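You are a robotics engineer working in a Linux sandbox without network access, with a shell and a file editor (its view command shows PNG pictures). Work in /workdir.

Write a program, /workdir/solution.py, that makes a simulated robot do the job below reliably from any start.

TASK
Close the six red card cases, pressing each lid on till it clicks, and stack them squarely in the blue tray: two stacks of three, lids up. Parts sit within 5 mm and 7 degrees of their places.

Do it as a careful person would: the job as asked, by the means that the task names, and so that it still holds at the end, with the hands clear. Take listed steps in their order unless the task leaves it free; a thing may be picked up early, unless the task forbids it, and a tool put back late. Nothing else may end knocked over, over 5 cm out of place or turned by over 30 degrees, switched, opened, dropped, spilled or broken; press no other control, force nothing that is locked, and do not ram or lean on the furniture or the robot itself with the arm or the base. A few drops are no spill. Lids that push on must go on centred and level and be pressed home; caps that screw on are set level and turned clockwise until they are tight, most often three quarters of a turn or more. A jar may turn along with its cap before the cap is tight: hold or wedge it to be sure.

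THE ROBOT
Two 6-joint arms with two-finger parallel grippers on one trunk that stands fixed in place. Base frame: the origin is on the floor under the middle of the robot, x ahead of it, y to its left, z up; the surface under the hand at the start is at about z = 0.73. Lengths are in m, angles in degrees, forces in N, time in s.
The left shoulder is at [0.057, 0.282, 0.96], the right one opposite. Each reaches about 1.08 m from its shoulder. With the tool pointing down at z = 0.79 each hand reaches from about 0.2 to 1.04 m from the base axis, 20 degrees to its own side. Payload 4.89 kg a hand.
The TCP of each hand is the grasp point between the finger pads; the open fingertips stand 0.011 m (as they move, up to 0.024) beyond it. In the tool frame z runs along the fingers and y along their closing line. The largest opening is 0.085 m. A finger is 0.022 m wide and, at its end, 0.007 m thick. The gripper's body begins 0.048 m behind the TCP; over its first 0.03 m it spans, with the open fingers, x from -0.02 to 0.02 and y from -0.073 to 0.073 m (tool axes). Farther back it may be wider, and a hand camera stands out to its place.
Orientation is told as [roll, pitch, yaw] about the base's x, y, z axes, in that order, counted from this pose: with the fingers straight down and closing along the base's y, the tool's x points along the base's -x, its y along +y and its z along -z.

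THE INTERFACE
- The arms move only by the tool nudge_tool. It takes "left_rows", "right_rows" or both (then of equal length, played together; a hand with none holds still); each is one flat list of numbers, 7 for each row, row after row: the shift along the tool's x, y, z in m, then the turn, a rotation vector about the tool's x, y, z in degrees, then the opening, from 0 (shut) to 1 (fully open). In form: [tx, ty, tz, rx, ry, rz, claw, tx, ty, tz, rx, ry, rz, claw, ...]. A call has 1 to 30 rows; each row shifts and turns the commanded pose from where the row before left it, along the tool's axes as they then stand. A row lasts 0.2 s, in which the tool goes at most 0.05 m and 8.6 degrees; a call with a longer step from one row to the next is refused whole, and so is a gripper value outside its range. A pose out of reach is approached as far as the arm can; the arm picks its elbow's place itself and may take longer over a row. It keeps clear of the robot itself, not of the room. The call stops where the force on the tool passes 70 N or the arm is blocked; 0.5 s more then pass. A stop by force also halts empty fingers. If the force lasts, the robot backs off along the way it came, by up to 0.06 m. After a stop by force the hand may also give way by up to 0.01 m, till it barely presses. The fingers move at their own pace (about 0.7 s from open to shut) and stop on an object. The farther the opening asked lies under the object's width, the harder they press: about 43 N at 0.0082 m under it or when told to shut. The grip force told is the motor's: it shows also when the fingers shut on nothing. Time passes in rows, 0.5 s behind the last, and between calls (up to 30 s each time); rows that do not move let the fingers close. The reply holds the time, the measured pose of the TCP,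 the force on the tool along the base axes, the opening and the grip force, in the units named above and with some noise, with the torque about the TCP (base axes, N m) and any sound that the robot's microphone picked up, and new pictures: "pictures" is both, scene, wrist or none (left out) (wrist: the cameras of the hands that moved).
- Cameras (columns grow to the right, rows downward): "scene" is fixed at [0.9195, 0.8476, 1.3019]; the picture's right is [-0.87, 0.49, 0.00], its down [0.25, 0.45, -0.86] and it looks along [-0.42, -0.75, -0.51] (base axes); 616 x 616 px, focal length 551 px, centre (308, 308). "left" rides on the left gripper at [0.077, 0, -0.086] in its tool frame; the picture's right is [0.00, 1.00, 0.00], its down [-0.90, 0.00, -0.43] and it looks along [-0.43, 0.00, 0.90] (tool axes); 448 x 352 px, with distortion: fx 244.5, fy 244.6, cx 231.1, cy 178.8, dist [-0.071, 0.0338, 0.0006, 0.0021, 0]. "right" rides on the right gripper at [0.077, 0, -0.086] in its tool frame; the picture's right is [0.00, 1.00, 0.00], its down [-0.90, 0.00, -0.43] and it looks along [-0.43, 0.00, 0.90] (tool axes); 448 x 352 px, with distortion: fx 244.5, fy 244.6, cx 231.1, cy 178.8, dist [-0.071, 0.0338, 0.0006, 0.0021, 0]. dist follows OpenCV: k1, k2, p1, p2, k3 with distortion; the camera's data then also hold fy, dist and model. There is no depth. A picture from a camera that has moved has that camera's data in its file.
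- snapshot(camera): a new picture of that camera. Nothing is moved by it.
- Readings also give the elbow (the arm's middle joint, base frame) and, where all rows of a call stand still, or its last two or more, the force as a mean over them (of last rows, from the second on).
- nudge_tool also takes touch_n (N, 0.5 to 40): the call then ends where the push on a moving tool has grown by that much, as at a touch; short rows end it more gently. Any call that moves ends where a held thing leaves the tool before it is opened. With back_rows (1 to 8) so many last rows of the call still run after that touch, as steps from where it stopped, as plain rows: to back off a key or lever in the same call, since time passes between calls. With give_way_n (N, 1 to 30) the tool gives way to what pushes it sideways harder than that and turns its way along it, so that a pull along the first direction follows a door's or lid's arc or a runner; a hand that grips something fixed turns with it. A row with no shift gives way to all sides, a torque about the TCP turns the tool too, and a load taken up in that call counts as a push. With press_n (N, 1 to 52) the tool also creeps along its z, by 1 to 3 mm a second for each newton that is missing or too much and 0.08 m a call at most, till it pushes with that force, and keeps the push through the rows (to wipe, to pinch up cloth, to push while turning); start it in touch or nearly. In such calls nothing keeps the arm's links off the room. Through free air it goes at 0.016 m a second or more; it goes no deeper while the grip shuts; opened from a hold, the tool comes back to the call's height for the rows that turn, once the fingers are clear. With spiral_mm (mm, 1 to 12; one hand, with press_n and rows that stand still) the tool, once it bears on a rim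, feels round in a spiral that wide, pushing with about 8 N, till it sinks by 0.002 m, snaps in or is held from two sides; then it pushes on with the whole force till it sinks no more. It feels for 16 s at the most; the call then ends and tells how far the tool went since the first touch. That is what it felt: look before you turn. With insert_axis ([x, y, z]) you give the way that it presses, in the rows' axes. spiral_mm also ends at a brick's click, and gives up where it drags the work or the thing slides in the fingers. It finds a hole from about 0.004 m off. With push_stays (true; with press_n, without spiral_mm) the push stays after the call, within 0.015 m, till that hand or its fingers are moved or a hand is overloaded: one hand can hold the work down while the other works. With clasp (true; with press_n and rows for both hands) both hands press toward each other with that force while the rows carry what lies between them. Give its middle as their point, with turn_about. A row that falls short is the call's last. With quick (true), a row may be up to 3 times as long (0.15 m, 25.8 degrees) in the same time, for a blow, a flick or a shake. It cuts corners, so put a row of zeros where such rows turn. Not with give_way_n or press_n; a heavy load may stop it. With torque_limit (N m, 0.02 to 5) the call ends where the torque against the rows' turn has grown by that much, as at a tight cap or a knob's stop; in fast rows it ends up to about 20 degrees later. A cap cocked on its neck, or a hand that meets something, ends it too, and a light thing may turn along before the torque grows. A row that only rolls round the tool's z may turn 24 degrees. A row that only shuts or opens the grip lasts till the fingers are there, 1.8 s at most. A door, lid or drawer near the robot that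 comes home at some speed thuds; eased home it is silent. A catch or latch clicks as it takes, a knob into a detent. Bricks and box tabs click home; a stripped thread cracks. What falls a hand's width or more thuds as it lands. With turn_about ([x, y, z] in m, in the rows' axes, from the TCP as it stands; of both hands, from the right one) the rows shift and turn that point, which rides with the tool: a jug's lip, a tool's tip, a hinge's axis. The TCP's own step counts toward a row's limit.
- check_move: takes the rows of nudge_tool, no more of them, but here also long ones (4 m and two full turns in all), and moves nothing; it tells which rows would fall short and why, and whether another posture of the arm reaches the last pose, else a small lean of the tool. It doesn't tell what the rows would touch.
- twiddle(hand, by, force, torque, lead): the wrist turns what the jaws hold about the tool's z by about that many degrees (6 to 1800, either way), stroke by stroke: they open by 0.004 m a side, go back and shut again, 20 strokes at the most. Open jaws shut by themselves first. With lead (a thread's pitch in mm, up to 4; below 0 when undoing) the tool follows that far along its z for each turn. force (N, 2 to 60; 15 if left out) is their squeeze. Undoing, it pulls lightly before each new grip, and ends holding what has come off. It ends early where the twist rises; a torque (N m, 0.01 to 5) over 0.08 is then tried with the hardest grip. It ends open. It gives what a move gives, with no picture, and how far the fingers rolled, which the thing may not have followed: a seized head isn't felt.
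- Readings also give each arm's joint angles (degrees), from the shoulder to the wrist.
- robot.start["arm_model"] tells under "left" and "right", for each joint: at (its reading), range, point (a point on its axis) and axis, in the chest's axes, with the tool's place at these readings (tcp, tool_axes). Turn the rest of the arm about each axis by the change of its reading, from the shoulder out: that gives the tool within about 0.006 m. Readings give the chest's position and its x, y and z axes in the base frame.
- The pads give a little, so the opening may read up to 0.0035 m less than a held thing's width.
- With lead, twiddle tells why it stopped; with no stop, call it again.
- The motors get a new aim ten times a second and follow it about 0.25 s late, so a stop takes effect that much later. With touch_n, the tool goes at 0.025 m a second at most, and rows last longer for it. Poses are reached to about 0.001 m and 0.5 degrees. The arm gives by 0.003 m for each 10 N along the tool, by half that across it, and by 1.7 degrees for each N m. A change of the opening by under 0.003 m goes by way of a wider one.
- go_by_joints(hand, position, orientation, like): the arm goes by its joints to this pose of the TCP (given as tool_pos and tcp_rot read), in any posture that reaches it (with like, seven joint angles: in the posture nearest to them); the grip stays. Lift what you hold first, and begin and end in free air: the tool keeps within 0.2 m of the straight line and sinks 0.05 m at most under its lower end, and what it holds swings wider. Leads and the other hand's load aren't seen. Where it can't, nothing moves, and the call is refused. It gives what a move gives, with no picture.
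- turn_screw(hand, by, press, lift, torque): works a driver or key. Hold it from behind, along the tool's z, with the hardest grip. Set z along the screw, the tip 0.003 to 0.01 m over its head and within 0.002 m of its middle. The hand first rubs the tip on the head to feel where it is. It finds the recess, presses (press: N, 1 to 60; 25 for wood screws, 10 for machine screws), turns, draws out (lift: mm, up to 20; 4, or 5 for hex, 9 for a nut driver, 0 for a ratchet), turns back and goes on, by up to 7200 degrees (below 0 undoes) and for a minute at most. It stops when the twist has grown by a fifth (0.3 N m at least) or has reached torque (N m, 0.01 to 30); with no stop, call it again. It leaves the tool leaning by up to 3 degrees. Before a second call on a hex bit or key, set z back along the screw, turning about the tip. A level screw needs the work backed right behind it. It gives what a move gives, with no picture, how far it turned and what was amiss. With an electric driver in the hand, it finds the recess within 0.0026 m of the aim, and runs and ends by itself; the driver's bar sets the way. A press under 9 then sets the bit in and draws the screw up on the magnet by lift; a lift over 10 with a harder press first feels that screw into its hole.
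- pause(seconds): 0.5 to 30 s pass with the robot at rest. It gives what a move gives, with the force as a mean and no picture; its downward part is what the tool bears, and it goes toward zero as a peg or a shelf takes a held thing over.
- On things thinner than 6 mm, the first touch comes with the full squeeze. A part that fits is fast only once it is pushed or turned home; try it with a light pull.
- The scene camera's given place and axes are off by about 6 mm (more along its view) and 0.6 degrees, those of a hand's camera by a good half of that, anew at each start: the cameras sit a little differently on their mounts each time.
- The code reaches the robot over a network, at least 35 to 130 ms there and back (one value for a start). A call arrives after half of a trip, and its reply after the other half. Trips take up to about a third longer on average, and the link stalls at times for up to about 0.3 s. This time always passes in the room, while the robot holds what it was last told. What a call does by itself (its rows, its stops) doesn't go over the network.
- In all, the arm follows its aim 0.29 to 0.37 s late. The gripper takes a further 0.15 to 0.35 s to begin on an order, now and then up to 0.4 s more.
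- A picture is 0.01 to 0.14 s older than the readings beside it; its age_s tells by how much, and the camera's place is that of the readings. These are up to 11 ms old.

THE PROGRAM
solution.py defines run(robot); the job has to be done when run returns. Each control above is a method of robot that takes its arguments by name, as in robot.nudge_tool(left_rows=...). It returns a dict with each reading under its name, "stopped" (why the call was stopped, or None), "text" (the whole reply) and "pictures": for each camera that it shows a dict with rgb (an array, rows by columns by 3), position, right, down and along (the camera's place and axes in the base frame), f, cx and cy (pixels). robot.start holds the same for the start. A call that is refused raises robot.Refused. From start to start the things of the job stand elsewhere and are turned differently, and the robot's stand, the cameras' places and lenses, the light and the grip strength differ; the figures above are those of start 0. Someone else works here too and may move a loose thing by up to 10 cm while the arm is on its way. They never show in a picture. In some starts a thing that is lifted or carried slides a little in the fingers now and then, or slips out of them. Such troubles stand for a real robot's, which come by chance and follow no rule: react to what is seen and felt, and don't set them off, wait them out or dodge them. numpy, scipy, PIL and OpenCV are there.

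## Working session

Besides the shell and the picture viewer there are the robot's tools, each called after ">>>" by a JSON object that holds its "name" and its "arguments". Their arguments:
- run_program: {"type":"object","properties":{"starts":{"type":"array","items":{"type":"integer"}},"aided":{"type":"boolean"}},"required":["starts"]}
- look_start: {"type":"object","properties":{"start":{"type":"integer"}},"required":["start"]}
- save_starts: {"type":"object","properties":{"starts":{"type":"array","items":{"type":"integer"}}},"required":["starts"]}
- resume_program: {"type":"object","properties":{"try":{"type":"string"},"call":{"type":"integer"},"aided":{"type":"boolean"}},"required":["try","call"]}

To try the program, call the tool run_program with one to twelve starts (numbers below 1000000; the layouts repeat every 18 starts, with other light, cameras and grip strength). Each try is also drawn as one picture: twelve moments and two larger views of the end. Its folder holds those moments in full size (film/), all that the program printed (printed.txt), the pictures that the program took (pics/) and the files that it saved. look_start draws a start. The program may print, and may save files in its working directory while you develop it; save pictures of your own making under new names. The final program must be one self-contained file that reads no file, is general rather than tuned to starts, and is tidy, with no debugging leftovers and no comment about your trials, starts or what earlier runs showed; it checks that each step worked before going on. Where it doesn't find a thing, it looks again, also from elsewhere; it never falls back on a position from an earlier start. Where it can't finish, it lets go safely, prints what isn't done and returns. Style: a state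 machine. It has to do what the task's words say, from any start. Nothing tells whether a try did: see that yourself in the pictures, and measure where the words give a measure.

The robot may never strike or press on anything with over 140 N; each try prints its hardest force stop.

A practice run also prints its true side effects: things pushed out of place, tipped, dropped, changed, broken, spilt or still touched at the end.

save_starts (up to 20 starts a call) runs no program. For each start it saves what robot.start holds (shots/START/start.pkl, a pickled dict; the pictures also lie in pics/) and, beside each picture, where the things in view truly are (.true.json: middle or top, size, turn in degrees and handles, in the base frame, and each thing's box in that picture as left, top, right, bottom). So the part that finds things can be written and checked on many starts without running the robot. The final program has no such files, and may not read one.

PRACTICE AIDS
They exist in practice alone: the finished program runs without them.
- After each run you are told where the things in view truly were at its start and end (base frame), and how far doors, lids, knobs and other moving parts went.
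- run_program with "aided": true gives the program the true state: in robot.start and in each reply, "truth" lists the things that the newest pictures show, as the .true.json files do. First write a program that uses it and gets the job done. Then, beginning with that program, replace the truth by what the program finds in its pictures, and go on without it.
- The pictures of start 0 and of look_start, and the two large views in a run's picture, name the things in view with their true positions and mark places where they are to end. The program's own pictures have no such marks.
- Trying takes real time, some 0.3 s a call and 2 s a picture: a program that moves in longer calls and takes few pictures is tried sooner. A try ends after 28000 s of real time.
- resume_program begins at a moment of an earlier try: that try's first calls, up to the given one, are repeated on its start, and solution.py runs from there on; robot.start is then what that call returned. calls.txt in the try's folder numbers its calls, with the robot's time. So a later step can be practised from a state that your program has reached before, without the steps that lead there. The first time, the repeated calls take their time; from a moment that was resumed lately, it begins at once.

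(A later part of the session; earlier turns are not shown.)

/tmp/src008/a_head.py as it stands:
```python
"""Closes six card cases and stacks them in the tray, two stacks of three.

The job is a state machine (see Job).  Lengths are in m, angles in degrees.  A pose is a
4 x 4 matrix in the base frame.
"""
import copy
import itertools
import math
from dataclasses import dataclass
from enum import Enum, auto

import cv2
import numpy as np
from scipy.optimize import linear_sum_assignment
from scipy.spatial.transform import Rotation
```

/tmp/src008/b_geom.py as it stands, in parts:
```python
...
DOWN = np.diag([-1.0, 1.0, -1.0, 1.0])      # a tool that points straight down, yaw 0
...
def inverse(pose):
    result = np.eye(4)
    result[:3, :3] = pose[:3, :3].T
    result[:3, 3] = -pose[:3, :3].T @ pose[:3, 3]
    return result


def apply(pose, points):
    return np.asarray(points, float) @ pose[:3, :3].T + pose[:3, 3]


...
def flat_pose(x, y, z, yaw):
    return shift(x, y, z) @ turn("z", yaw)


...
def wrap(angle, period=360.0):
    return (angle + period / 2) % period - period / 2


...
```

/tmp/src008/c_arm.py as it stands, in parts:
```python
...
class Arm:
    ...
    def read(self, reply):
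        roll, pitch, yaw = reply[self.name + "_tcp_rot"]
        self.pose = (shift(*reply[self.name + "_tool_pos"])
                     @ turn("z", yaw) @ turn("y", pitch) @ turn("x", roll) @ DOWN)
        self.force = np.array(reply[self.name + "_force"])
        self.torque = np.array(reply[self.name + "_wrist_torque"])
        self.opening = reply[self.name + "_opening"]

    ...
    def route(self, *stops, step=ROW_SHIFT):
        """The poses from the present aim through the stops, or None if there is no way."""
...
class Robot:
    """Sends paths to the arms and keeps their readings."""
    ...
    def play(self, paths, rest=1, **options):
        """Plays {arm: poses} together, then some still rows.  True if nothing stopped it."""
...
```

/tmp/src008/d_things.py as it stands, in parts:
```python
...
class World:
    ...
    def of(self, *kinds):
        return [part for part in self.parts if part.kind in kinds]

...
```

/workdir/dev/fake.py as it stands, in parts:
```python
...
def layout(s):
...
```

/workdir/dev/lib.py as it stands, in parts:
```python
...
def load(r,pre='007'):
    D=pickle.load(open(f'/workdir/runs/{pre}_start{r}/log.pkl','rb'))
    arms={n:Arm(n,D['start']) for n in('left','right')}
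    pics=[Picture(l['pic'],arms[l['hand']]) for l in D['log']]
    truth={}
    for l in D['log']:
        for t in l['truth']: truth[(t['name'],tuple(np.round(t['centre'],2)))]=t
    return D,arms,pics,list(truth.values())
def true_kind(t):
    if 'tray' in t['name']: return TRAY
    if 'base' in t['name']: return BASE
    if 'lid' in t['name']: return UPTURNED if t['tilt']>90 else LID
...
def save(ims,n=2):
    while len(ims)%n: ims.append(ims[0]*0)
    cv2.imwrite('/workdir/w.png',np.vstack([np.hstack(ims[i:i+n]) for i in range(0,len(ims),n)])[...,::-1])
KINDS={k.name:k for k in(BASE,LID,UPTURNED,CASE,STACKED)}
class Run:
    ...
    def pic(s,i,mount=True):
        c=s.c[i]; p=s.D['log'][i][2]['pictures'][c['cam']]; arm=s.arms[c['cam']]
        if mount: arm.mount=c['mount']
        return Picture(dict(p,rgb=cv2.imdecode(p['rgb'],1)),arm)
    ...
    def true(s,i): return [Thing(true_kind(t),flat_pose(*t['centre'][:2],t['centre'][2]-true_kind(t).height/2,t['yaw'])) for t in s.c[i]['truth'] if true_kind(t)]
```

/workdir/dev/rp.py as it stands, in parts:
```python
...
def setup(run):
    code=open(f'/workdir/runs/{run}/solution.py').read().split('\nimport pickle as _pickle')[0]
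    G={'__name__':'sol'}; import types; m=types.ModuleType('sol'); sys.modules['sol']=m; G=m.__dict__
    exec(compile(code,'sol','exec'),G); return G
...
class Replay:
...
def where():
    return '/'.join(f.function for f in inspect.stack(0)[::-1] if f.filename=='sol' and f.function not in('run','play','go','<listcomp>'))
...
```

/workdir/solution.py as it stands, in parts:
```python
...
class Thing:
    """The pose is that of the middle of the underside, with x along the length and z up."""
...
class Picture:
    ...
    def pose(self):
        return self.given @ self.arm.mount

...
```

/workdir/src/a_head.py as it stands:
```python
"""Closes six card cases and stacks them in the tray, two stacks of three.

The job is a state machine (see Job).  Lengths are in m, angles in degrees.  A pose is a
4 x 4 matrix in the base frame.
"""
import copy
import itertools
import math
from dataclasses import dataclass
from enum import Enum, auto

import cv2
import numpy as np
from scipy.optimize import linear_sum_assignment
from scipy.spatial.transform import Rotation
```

View /workdir/w.png

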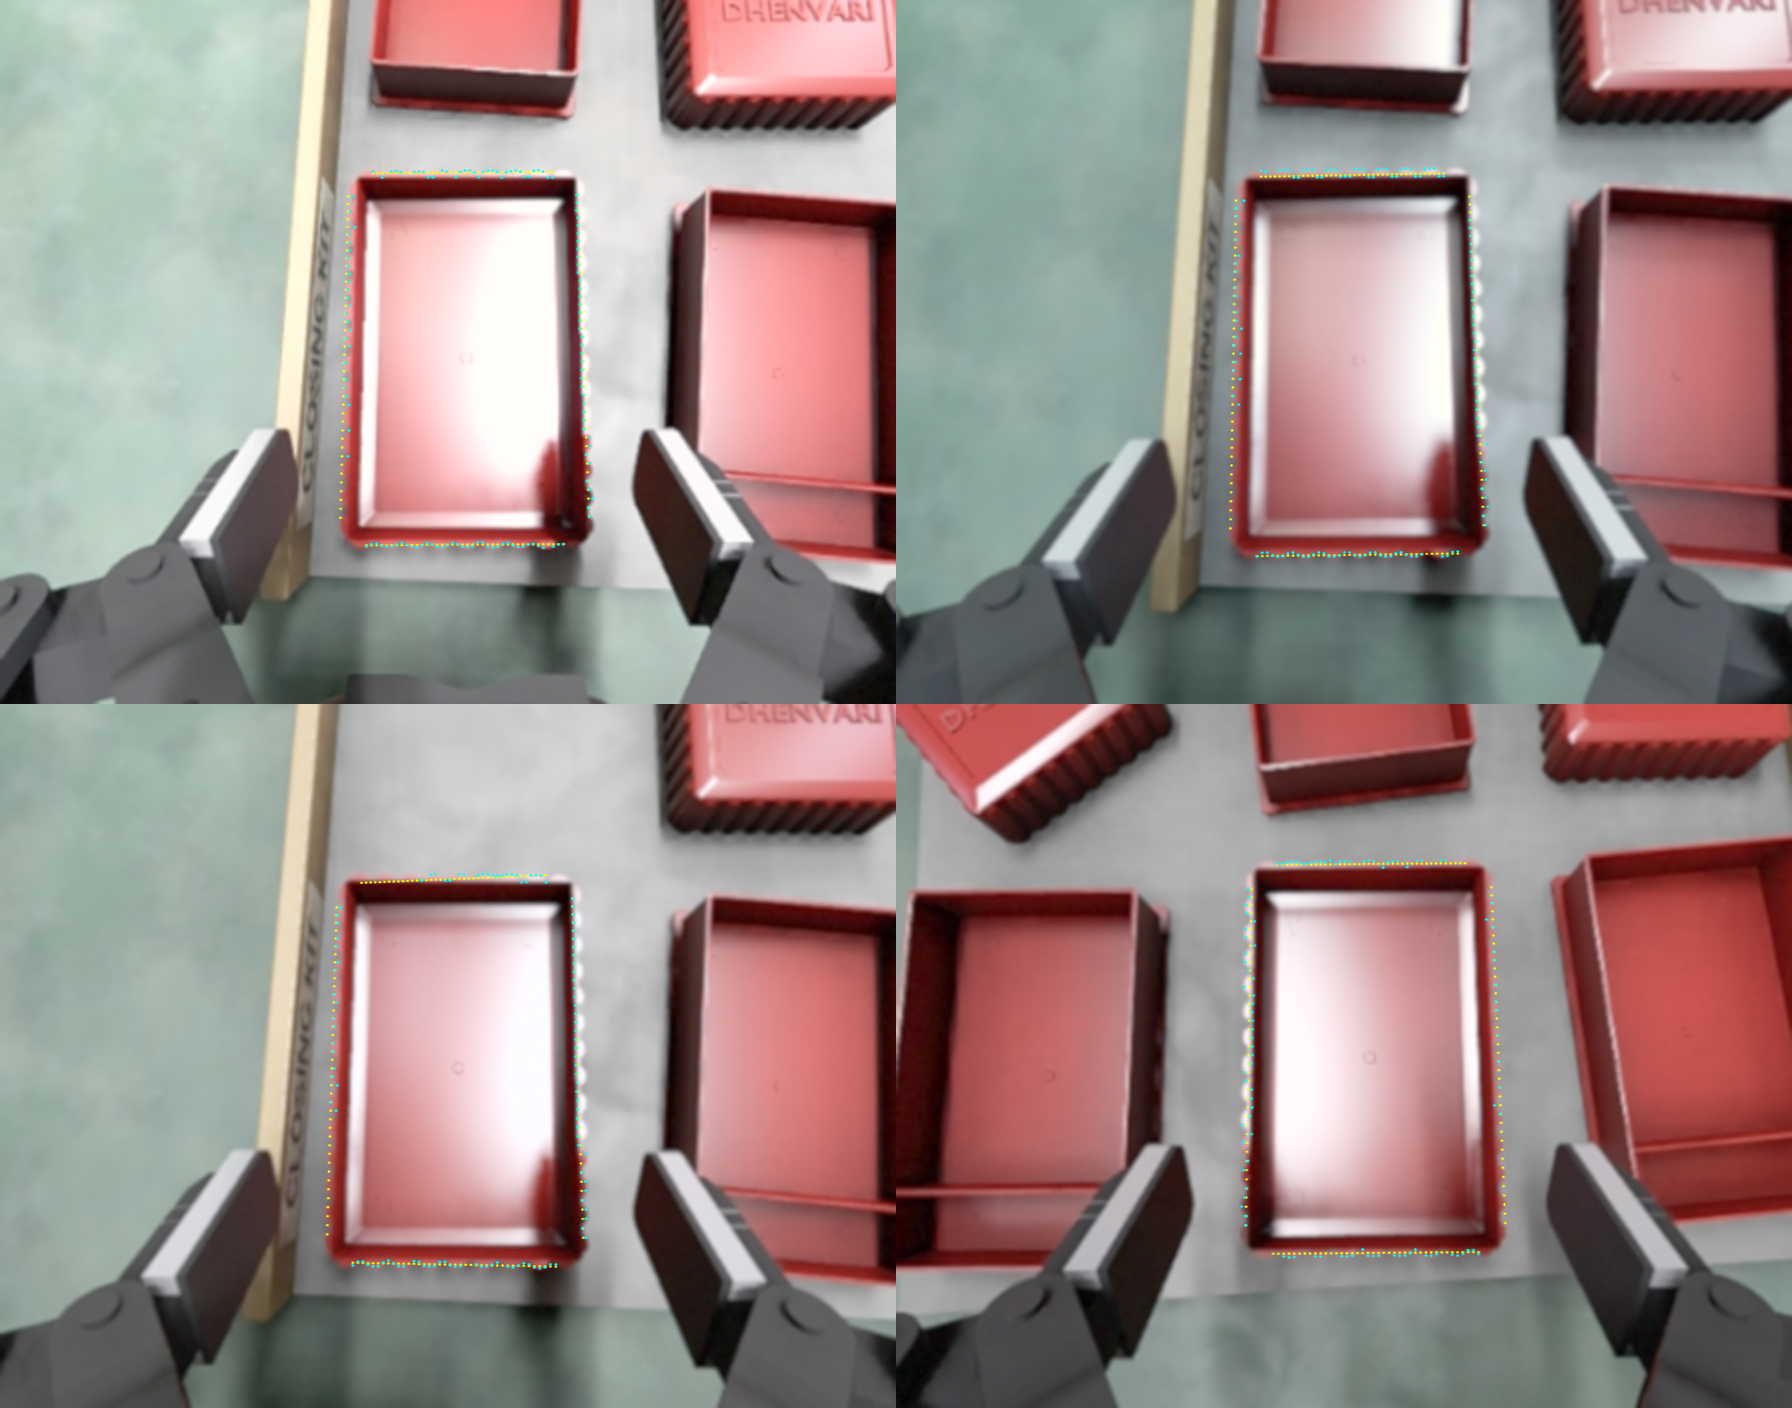

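```bash
cd /workdir; export OMP_NUM_THREADS=1; cat src/a_head.py src/b_geom.py src/c_arm.py > solution.py; cat >> solution.py <<'EOF'

def run(link):
    R=Robot(link); arm=R.arms[0]
    B=flat_pose(0.658,0.105,0.742,-90)
    def go(p,**k): return R.play({arm:arm.route(p)},**k)
    def feel(p): 
        ok=R.play({arm:arm.route(p,step=0.002)},touch_n=3); 
        R.play({arm:[arm.aim]},rest=2)
        return not ok
    def at(x,y,z,yaw): return B@flat_pose(x,y,z,yaw)@DOWN
    def loc(): return np.round(apply(inverse(B),arm.pose[:3,3])*1000,1)
    for yaw,half,claw in((0,0.0425,1.0),(90,0.004,1.0)):
        arm.claw=claw
        go(at(-0.2,0.17+half+0.04,0.12,yaw))
        for h in (3,6,8,10,12,15,19,24,30):
            z=0.024+0.011-h/1000
            go(at(-0.2,0.17+half+0.026,z,yaw))
            t=feel(at(-0.2,0.17+half,z,yaw))
            print(yaw,h,t,loc(),arm.force,arm.opening)
            go(at(-0.2,0.17+half+0.026,z,yaw),rest=0)
        go(at(-0.2,0.17+half+0.04,0.12,yaw))
    arm.claw=0; go(at(0,0.13,0.12,0),rest=5)
    go(at(0,0.14,0.0235+0.019,0)); print('inner',feel(at(0,0.165,0.0235+0.019,0)),loc(),arm.force,arm.opening)
    go(at(0,0.14,0.08,0)); go(at(0,0.195,0.08,0)); go(at(0,0.195,0.0235+0.019,0)); print('outer',feel(at(0,0.165,0.0235+0.019,0)),loc(),arm.force)
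    go(at(0,0.195,0.08,0))
    for name,x,y in(('rail',0,0.166),('board',0,0.135),('pocket',-0.058,0.04),('pocket',0.058,0.04),('mid',0,0.04)):
        go(at(x,y,0.06,0)); print(name,feel(at(x,y,0.015,0)),loc(),arm.force); go(at(x,y,0.06,0),rest=0)
    for name,x,y in(('x-',-0.11,0.04),('x+',0.0,0.04),('y-',-0.058,-0.04),('y+',-0.058,0.12)):
        yaw=90 if name[0]=='x' else 0
        go(at(-0.058,0.04,0.06,yaw)); go(at(-0.058,0.04,0.0235+0.009,yaw)); print(name,feel(at(x,y,0.0235+0.009,yaw)),loc(),arm.force); go(at(-0.058,0.04,0.0235+0.009,yaw),rest=0); go(at(-0.058,0.04,0.06,yaw),rest=0)
    go(at(0,0.04,0.2,0))
EOF
python3 - <<'EOF'
import json
for c in('scene',):
    for t in json.load(open(f'/workdir/shots/1/pics/000_{c}.true.json'))['things']:
        if 'case' not in t['name']: print(t)
EOF
cat > dev/d4.py <<'EOF'
exec(open('/workdir/dev/lib.py').read())
R=Run('008_start49'); pic=R.pic(20); k,p,g=R.c[20]['errand']; th=Thing(KINDS[k],p)
a=np.uint8(np.clip(pic.rgb,0,255)); m=np.uint8(np.dstack([pic.mask['red']*255]*3))
z=4
ims=[cv2.resize(x[70:290,150:310],None,fx=z,fy=z,interpolation=cv2.INTER_NEAREST) for x in(a,m)]
save(ims)
np.set_printoptions(linewidth=200)
for row in (150,200): print(a[row,163:180].T); print(a[row,283:300].T)
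EOF
python3 dev/d4.py
```

```text
{'name': 'closing kit board', 'centre': [0.658, 0.105, 0.748], 'size': [0.88, 0.34, 0.036], 'yaw': -90.0, 'tilt': 0, 'foot_top_z': [0.73, 0.766], 'box': [181, 251, 513, 506]}
{'name': 'stacking tray', 'centre': [0.698, 0.105, 0.749], 'size': [0.212, 0.141, 0.014], 'yaw': -90.0, 'tilt': 0, 'foot_top_z': [0.742, 0.756], 'box': [266, 302, 369, 363]}
[[ 88  89  90  91  91  92  95 103 115 123 118 105  94  87  98 140 199]
 [ 98  99 100 101 101  99  93  85  74  61  41  24  15  20  49 111 185]
 [101 103 104 105 104 102  96  87  76  61  41  23  15  21  51 111 182]]
[[ 40  26  23  25  50 109 162 160 141 133 134 135 137 138 138 138 138]
 [ 30  10   3   7  38 104 162 165 149 146 148 151 153 154 154 155 155]
 [ 30  10   3   7  37 101 158 163 151 149 153 155 157 158 158 158 158]]
[[ 83  84  85  88  95 109 122 127 121 109  95  86  79  84 116 168 212]
 [ 94  94  93  91  87  81  72  59  43  27  15  11  14  34  83 151 203]
 [ 97  97  97  95  90  83  73  59  42  26  15  12  15  37  87 155 207]]
[[ 36  33  30  29  29  32  60 126 192 208 183 153 136 132 132 132 132]
 [ 21  14   7   3   2   9  45 119 191 212 191 162 147 143 144 144 144]
 [ 22  15   7   3   2   9  44 115 185 207 188 163 150 148 148 148 148]]
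```

View /workdir/w.png

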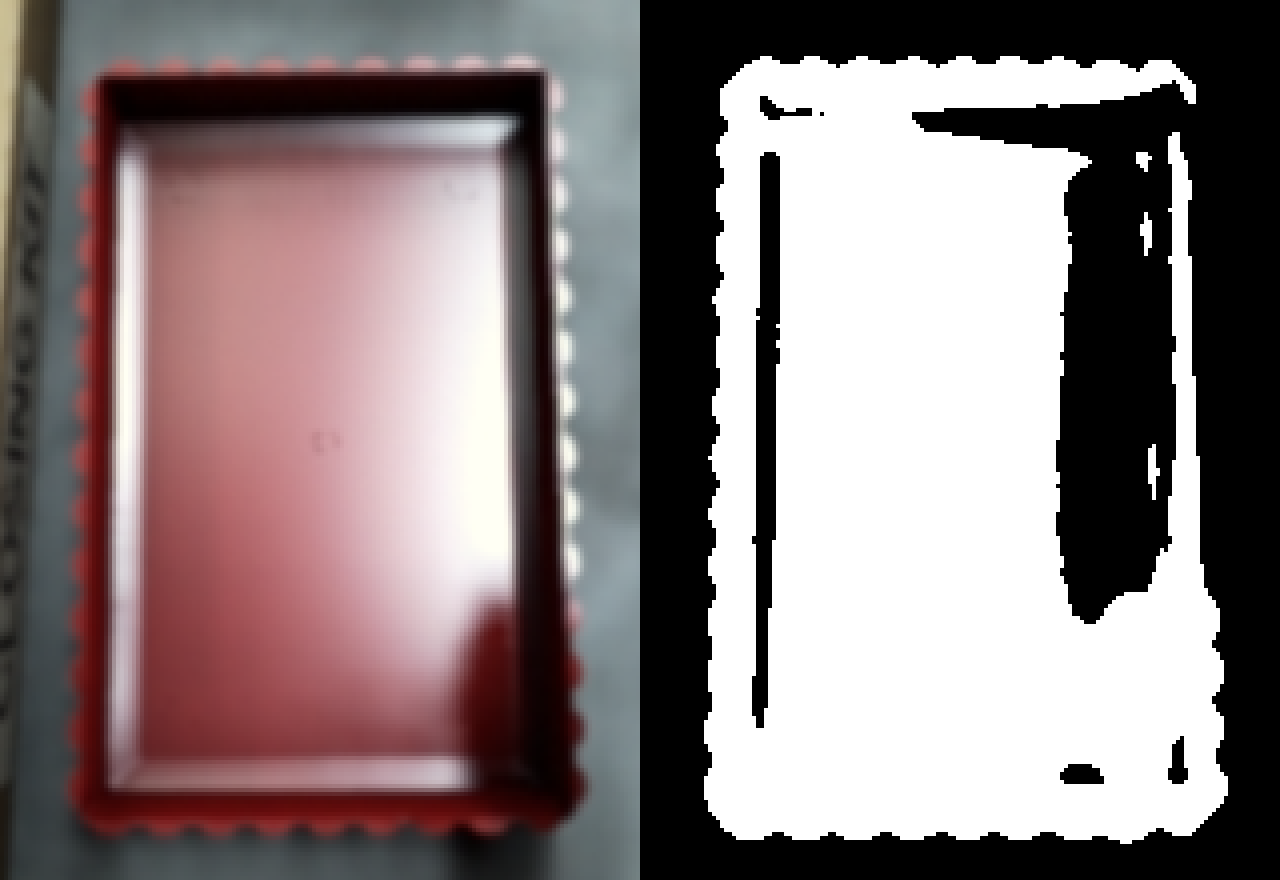

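>>> {"name": "run_program", "arguments": {"starts": [1], "aided": true}}

```text
start 1: the program ran to its end; ended at 231 s after 132 calls; force stops 0; side effects: none; picture: runs/009_start1/film.png
truly, at the start (base frame, m): red case base middle [0.532, 0.156, 0.753], turned 132.0 degrees; red case base middle [0.653, 0.467, 0.753], turned 87.0 degrees; red case base middle [0.766, 0.305, 0.753], turned -92.0 degrees; red case base middle [0.537, -0.194, 0.753], turned 109.0 degrees; red case base middle [0.654, -0.098, 0.753], turned 94.0 degrees; red case base middle [0.779, -0.344, 0.752], turned -84.0 degrees; red case lid middle [0.508, 0.456, 0.753], turned 79.0 degrees; red case lid middle [0.653, 0.308, 0.753], turned 92.0 degrees; red case lid middle [0.767, 0.465, 0.753], turned -88.0 degrees; red case lid middle [0.52, -0.012, 0.753], turned -61.0 degrees; red case lid middle [0.653, -0.257, 0.753], turned -93.0 degrees; red case lid middle [0.768, -0.095, 0.753], turned 88.0 degrees; closing kit board middle [0.658, 0.105, 0.748], turned -90.0 degrees; stacking tray middle [0.698, 0.105, 0.749], turned -90.0 degrees
truly, at the end (base frame, m): red case base middle [0.529, 0.155, 0.753], turned 132.0 degrees; red case base middle [0.649, 0.467, 0.753], turned 87.0 degrees; red case base middle [0.763, 0.305, 0.753], turned -92.0 degrees; red case base middle [0.536, -0.195, 0.753], turned 109.0 degrees; red case base middle [0.652, -0.098, 0.753], turned 94.0 degrees; red case base middle [0.779, -0.344, 0.752], turned -84.0 degrees; red case lid middle [0.504, 0.455, 0.753], turned 79.0 degrees; red case lid middle [0.65, 0.308, 0.753], turned 92.0 degrees; red case lid middle [0.763, 0.465, 0.753], turned -88.0 degrees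; red case lid middle [0.518, -0.013, 0.753], turned -61.0 degrees; red case lid middle [0.652, -0.257, 0.753], turned -93.0 degrees; red case lid middle [0.766, -0.094, 0.753], turned 88.0 degrees; stacking tray middle [0.688, 0.111, 0.749], turned -88.0 degrees; closing kit board middle [0.655, 0.105, 0.748], turned -90.0 degrees
0 3 True [-199.9  217.4   31.5] [ 1.8  0.6 -0.2] 0.0852
0 6 True [-200.   216.3   28.7] [1.1 0.2 0.3] 0.0855
0 8 True [-200.1  224.5   27.4] [1.6 0.3 2.2] 0.0852
0 10 True [-199.7  224.8   25.4] [ 2.3 -0.5  1.5] 0.0852
0 12 True [-200.   226.1   22.1] [ 2.1 -0.4 -0.4] 0.0849
0 15 True [-199.8  225.9   20.5] [2.9 0.3 0.8] 0.0847
0 19 True [-200.  226.   16.] [ 1.6  0.  -0.9] 0.085
0 24 True [-200.3  226.1   10.9] [ 1.1  0.3 -0.4] 0.0853
0 30 True [-200.   226.     5.4] [ 0.5 -0.2  0.8] 0.0853
90 3 True [-200.   180.5   31.5] [ 0.3 -0.2  0.6] 0.0853
90 6 True [-200.3  180.2   29.3] [-1.3  0.6 -0.5] 0.0853
90 8 True [-200.3  180.    26.9] [ 0.9 -0.9  0.6] 0.0853
90 10 True [-199.6  179.7   24.6] [ 0.   0.6 -0.6] 0.0853
90 12 True [-199.9  179.4   23.3] [ 0.7 -1.1  0.3] 0.0853
90 15 True [-199.6  179.    19.9] [0.2 0.7 0.2] 0.0853
90 19 True [-199.9  178.7   15.9] [ 0.5 -0.8  0.2] 0.0853
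90 24 True [-200.   178.6   11.1] [0.3 0.7 0.6] 0.0853
90 30 True [-200.3  178.     4.9] [ 0.1  0.4 -0.7] 0.0853
inner True [  0.  153.2  42.3] [-1.3  0.7  0.7] 0.0
outer True [1.000e-01 1.737e+02 4.270e+01] [1.1 0.3 0.7]
rail True [  0.3 165.7  47.7] [-1.   0.7 -0.8]
board True [-1.000e-01  1.353e+02  2.410e+01] [-0.6 -0.3  0.5]
pocket True [-58.   39.6  29.7] [-1.5  0.7  0.5]
pocket True [58.1 40.  29.8] [ 0.1 -0.1  0.5]
mid True [ 0.  40.2 37.9] [-0.5  0.3 -0.1]
x- True [-97.6  39.8  33. ] [-0.1  0.3  0.5]
x+ True [-27.6  40.   33.6] [ 0.2  0.  -0.1]
y- True [-58.3 -29.9  33.2] [-0.6 -0.2 -0.1]
y+ True [-57.8  84.   33. ] [0.9 0.  1. ]
```

```bash
cd /workdir; export OMP_NUM_THREADS=1; cat > dev/d5.py <<'EOF'
import sys; sys.path.insert(0,'/workdir/dev')
from rp import *
import numpy as np
np.set_printoptions(precision=1,suppress=True,linewidth=200,floatmode='fixed')
run=sys.argv[1]
G=setup(run); T={}
def hook(i,name,kw,rep):
    w=where()
    if name=='snapshot': T['last']=rep['truth']
    if w.startswith('close') and name!='snapshot' and job.loads:
        (arm,load),=job.loads.items(); p=np.array(rep[arm.name+'_tool_pos'])
        if w in('close/feel','close/press') or (w=='close/way_off_rim' and len(kw[arm.name+'_rows'])>7):
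            a=G['copy'].copy(arm); a.read(rep)
            base=min(job.world.of(G['BASE'],G['CASE']),key=lambda b:G['apart'](b.pose,a.pose))
            rel=G['inverse'](base.pose)@a.pose@G['inverse'](load.grasp.pose); Rm=base.pose[:3,:3].T
            t=min([t for t in T['last'] if 'base' in t['name']],key=lambda t:np.linalg.norm(t['centre']-base.pose[:3,3]))
            print(i,w,'lid in base',rel[:3,3]*1000,'yaw %.2f tilt %.2f'%(G['wrap'](G['yaw_of'](rel),180),G['tilt_of'](rel)),'F',Rm@a.force,'T',Rm@a.torque*1000,'base est-true',(Rm@(base.pose[:3,3]-t['centre']))[:2]*1000,'%.1f'%G['wrap'](G['yaw_of'](base.pose)-t['yaw'],180),'grasp',load.grasp.pose[:3,3]*1000,'snap'*('snap' in rep['text']))
link=Replay(run,hook); job=G['Job'](link); G['print']=lambda *a: print('>>',*a)
try: job.run()
except End: pass
EOF
python3 dev/d5.py 008_start37 > /tmp/a.txt & python3 dev/d5.py 008_start36 > /tmp/b.txt;  python3 dev/d5.py 008_start49 >> /tmp/b.txt; wait; cat /tmp/a.txt /tmp/b.txt
cat > dev/d6.py <<'EOF'
exec(open('/workdir/dev/fake.py').read().split('if __name__')[0])
for n in range(18):
    T=layout(n); b=[t for t in T if 'board' in t['name']][0]; B=inverse(flat_pose(*b['centre'][:2],.742,b['yaw']))
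    print(n,b['centre'][:2],b['yaw'],len([t for t in T if 'case' in t['name']]),' '.join('%s(%d,%d,%d%s)'%(true_kind(t).name[0].upper(),*(apply(B,t['centre'])[:2]*1000),wrap(t['yaw']-b['yaw'],180),'' if abs(wrap(t['tilt'],180))<1 else 't') for t in sorted([t for t in T if 'case' in t['name']],key=lambda t:tuple(np.round(apply(B,t['centre'])[1::-1]/.11)))))
EOF
python3 dev/d6.py
```

```text
>> CLOSE: the base is not where it was
>> PICK: a finger came down on something
>> PICK: a finger came down on something
>> PICK: a finger came down on something
121 close/feel lid in base [-0.1 -0.6 22.1] yaw -0.30 tilt 0.10 F [-0.4 -0.6 -0.3] T [  0.5 -10.0 -10.0] base est-true [-0.5  0.8] 0.1 grasp [ 0.0 -0.6 20.8] 
123 close/way_off_rim lid in base [ 0.8 -0.9 21.6] yaw -0.20 tilt 0.41 F [-0.8  0.6  1.6] T [-39.1 178.2 -50.0] base est-true [-0.5  0.8] 0.1 grasp [ 0.0 -0.6 20.8] 
128 close/feel lid in base [ 0.9 -1.8 23.3] yaw 0.10 tilt 0.14 F [ 0.2 -0.1  1.7] T [   5.6 -109.9  -20.0] base est-true [-0.5  0.8] 0.1 grasp [ 0.0 -0.6 20.8] 
130 close/way_off_rim lid in base [-0.0 -1.2 22.7] yaw 0.10 tilt 0.10 F [0.2 0.0 1.8] T [  37.1 -138.3   20.0] base est-true [-0.5  0.8] 0.1 grasp [ 0.0 -0.6 20.8] 
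135 close/feel lid in base [ 0.9 -0.0 21.5] yaw -0.20 tilt 0.20 F [ 0.1 -0.4 -1.1] T [ -9.5 -10.5  -0.0] base est-true [-0.5  0.8] 0.1 grasp [ 0.0 -0.6 20.8] 
137 close/way_off_rim lid in base [ 0.9 -0.2 20.6] yaw -0.20 tilt 0.20 F [-0.1  0.6 -0.1] T [-10.5   9.5 -20.0] base est-true [-0.5  0.8] 0.1 grasp [ 0.0 -0.6 20.8] 
146 close/feel lid in base [ 0.1 -0.6  5.5] yaw -0.12 tilt 0.22 F [0.5 0.4 0.3] T [-25.4 -81.6 -50.0] base est-true [-0.5  0.3] -0.3 grasp [ 0.0 -0.6 20.8] 
147 close/press lid in base [-0.0 -0.6  2.5] yaw -0.02 tilt 0.30 F [-1.6  1.2  7.1] T [  10.0 -350.0   40.0] base est-true [-0.5  0.3] -0.3 grasp [ 0.0 -0.6 20.8] snap
148 close/press lid in base [ 0.0 -0.6  3.0] yaw -0.12 tilt 0.10 F [0.1 0.4 2.1] T [ -73.6 -114.4   10.0] base est-true [-0.5  0.3] -0.3 grasp [ 0.0 -0.6 20.8] 
164 close/feel lid in base [ 0.0  0.2 22.2] yaw 0.16 tilt 0.10 F [ 0.5 -0.4  0.4] T [ 50.3  -8.4 -20.0] base est-true [-0.8 -0.1] 0.1 grasp [-0.0 -0.7 20.2] 
166 close/way_off_rim lid in base [-0.1  0.2 22.0] yaw 0.16 tilt 0.22 F [0.2 0.4 2.5] T [59.3 21.9 20.0] base est-true [-0.8 -0.1] 0.1 grasp [-0.0 -0.7 20.2] 
171 close/feel lid in base [-0.3  1.3 21.6] yaw -0.34 tilt 0.20 F [-0.3 -0.0 -0.1] T [ 11.0 -29.7 -50.0] base est-true [-0.8 -0.1] 0.1 grasp [-0.0 -0.7 20.2] 
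173 close/way_off_rim lid in base [-0.2  1.4 20.5] yaw -0.34 tilt 0.10 F [-0.5 -0.0 -0.2] T [ 21.0 -29.3  10.0] base est-true [-0.8 -0.1] 0.1 grasp [-0.0 -0.7 20.2] 
178 close/feel lid in base [ 0.2  1.7 22.3] yaw 0.16 tilt 0.10 F [ 0.6 -0.2  1.7] T [-29.3 -21.0 -40.0] base est-true [-0.8 -0.1] 0.1 grasp [-0.0 -0.7 20.2] 
180 close/way_off_rim lid in base [ 0.9  2.5 22.3] yaw 0.16 tilt 0.10 F [-0.7  0.2  2.7] T [-10.0  -0.3 -10.0] base est-true [-0.8 -0.1] 0.1 grasp [-0.0 -0.7 20.2] 
189 close/feel lid in base [ 0.4 -0.7 22.2] yaw 0.05 tilt 0.00 F [-0.3  0.4  1.5] T [19.7 10.6 20.0] base est-true [-0.7 -0.4] 0.4 grasp [-0.0 -0.4 20.2] 
191 close/way_off_rim lid in base [ 0.3 -0.8 22.1] yaw 0.05 tilt 0.10 F [-0.2  0.5  4.3] T [ 19.4  20.6 -30.0] base est-true [-0.7 -0.4] 0.4 grasp [-0.0 -0.4 20.2] 
196 close/feel lid in base [ 0.3 -0.4 22.3] yaw 0.04 tilt 0.10 F [ 0.2 -0.2  1.8] T [20.3 -9.4 -0.0] base est-true [-0.7 -0.4] 0.4 grasp [-0.0 -0.4 20.2] 
198 close/way_off_rim lid in base [ 0.4 -1.5 22.2] yaw 0.05 tilt 0.00 F [-0.1 -0.7  2.8] T [ 40.6 -18.8  10.0] base est-true [-0.7 -0.4] 0.4 grasp [-0.0 -0.4 20.2] 
203 close/feel lid in base [ 0.0 -0.8 22.4] yaw -0.45 tilt 0.00 F [ 0.1 -0.2  1.3] T [ 51.1 -38.5  30.0] base est-true [-0.7 -0.4] 0.4 grasp [-0.0 -0.4 20.2] 
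205 close/way_off_rim lid in base [ 0.7 -1.5 22.3] yaw 0.05 tilt 0.00 F [-0.4  1.1  4.8] T [60.0  1.7 20.0] base est-true [-0.7 -0.4] 0.4 grasp [-0.0 -0.4 20.2] 
214 close/feel lid in base [-0.3 -0.4 22.3] yaw 0.08 tilt 0.10 F [-0.2  0.5  1.7] T [ 20.6 -19.4 -10.0] base est-true [-0.2  0.4] 0.2 grasp [-0.0 -0.3 20.2] 
216 close/way_off_rim lid in base [-0.5 -0.4 22.2] yaw 0.08 tilt 0.14 F [0.7 0.0 2.6] T [ 40.6 -18.8 -10.0] base est-true [-0.2  0.4] 0.2 grasp [-0.0 -0.3 20.2] 
221 close/feel lid in base [-0.4  0.3 22.0] yaw 0.28 tilt 0.32 F [-0.5 -0.4  0.2] T [ 9.7 10.3 40.0] base est-true [-0.2  0.4] 0.2 grasp [-0.0 -0.3 20.2] 
223 close/way_off_rim lid in base [-0.3  0.2 21.7] yaw 0.28 tilt 0.50 F [-0.2 -0.2  1.7] T [-63.1  98.1 -20.0] base est-true [-0.2  0.4] 0.2 grasp [-0.0 -0.3 20.2] 
228 close/feel lid in base [-0.7 -0.7 22.1] yaw 0.17 tilt 0.22 F [ 0.8 -0.5  1.8] T [  53.4 -108.4  -10.0] base est-true [-0.2  0.4] 0.2 grasp [-0.0 -0.3 20.2] 
230 close/way_off_rim lid in base [-0.7 -0.5 21.9] yaw 0.27 tilt 0.32 F [-0.4  0.4  1.9] T [ 124.3 -136.2  -50.0] base est-true [-0.2  0.4] 0.2 grasp [-0.0 -0.3 20.2] 
>> CLOSE: the lid does not go on
263 close/feel lid in base [ 0.6  0.7 22.3] yaw 0.11 tilt 0.36 F [ 0.3  0.1 -0.5] T [-16.0 -15.7  10.0] base est-true [ 1.5 -0.5] -0.0 grasp [-0.6  0.2 20.2] 
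265 close/way_off_rim lid in base [ 1.2  0.0 20.4] yaw 0.11 tilt 0.28 F [ 0.5 -0.2  0.0] T [-25.1  19.2 -40.0] base est-true [ 1.5 -0.5] -0.0 grasp [-0.6  0.2 20.2] 
270 close/feel lid in base [ 0.8 -0.1 23.4] yaw 0.01 tilt 0.51 F [ 0.2  0.3 -0.5] T [  6.5  18.9 -20.0] base est-true [ 1.5 -0.5] -0.0 grasp [-0.6  0.2 20.2] 
272 close/way_off_rim lid in base [ 0.7 -0.6 22.9] yaw -0.09 tilt 0.70 F [ 0.4 -0.4  2.5] T [ 109.0 -175.0  -10.0] base est-true [ 1.5 -0.5] -0.0 grasp [-0.6  0.2 20.2] 
277 close/feel lid in base [ 1.2 -0.4 19.3] yaw 0.01 tilt 0.36 F [-0.5 -0.0 -0.8] T [ -9.5   3.3 -20.0] base est-true [ 1.5 -0.5] -0.0 grasp [-0.6  0.2 20.2] 
279 close/way_off_rim lid in base [ 1.1 -0.5 19.1] yaw -0.09 tilt 0.10 F [-0.0  0.0  3.0] T [ 11.0 154.9 -10.0] base est-true [ 1.5 -0.5] -0.0 grasp [-0.6  0.2 20.2] 
288 close/feel lid in base [ 0.3 -0.1 23.0] yaw 0.00 tilt 0.17 F [ 0.6 -0.2  0.6] T [ 50.8  24.9 -10.0] base est-true [ 1.3 -0.2] -0.2 grasp [-1.7 -0.3 19.1] 
290 close/way_off_rim lid in base [ 0.1 -0.1 23.0] yaw -0.00 tilt 0.03 F [-0.4 -0.7  2.8] T [117.9 128.8  10.0] base est-true [ 1.3 -0.2] -0.2 grasp [-1.7 -0.3 19.1] 
295 close/feel lid in base [-0.1  0.6  4.1] yaw 0.00 tilt 0.17 F [-0.6 -0.1 -0.7] T [-12.5  25.4 -10.0] base est-true [ 1.3 -0.2] -0.2 grasp [-1.7 -0.3 19.1] snap
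296 close/press lid in base [-0.1  0.6  4.4] yaw 0.00 tilt 0.17 F [-0.4 -0.1  0.1] T [31.8 31.4 10.0] base est-true [ 1.3 -0.2] -0.2 grasp [-1.7 -0.3 19.1] 
>> CLOSE: the base is not where it was
>> Not done: 6 cases are not stacked, and 4 of them are not closed.
>> SURVEY: the parts that show do not add up to six cases
>> SURVEY: the parts that show do not add up to six cases
>> SURVEY: the parts that show do not add up to six cases
>> PICK: a finger came down on something
>> PICK: a finger came down on something
>> SURVEY: the parts that show do not add up to six cases
>> Not done: 6 cases are not stacked, and 5 of them are not closed.
>> PICK: a finger came down on something
>> CLOSE: the base is not where it was
>> SURVEY: the parts that show do not add up to six cases
>> PICK: a finger came down on something
>> CLOSE: the base is not where it was
>> PICK: a finger came down on something
>> Not done: 6 cases are not stacked, and 6 of them are not closed.
0 [0.708, 0.005] -90.0 12 L(-435,-120,18) B(-103,-140,33) B(42,-123,-84) L(184,-133,-74) B(430,-148,-8) B(-362,-5,-3) L(-203,-5,2) B(203,-4,4) U(362,-5,-3) U(-360,108,2) L(200,109,-2) B(360,107,2)
1 [0.658, 0.105] -90.0 12 L(-351,-150,-11) B(-51,-126,42) L(117,-138,29) B(299,-121,19) B(-362,-5,-3) L(-203,-5,2) B(203,-4,4) U(362,-5,-3) U(-360,108,2) B(-199,107,-2) L(200,109,-2) B(448,121,6t)
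2 [0.758, 0.055] -90.0 12 L(-437,-154,4t) B(44,-122,60) L(258,-126,-13) B(444,-138,12t) B(-362,-5,-3) L(-206,-45,-52) B(203,-4,4) U(362,-5,-3) U(-360,108,2) B(-200,107,-2) L(200,109,-2) B(360,107,2)
3 [0.658, 0.105] -90.0 12 L(-449,-122,23t) B(-205,-117,3) B(-9,-115,79) L(203,-119,2) B(362,-118,-3) B(-362,-5,-3) L(-203,-5,2) U(362,-5,-3) U(-360,108,2) B(-199,107,-2) L(200,109,-2) B(360,107,2)
4 [0.708, 0.055] -90.0 12 L(-278,-134,70) B(21,-135,40) L(201,-139,37) B(362,-118,-3) B(-362,-5,-3) L(-203,-5,2) B(203,-4,4) U(362,-5,-3) U(-360,108,2) B(-199,107,-2) L(200,109,-2) B(360,107,2)
5 [0.808, 0.005] -90.0 12 L(-444,-122,-23t) B(-192,-127,0) L(-13,-134,45) L(138,-142,82) B(338,-144,-85) B(-391,4,-5) B(-200,23,71) B(203,-4,4) U(362,-5,-3) U(-360,108,2) L(200,109,-2) B(360,107,2)Traceback (most recent call last):
  File "/workdir/dev/d6.py", line 3, in <module>
    T=layout(n); b=[t for t in T if 'board' in t['name']][0]; B=inverse(flat_pose(*b['centre'][:2],.742,b['yaw']))
                   ~~~~~~~~~~~~~~~~~~~~~~~~~~~~~~~~~~~~~~^^^
IndexError: list index out of range
```

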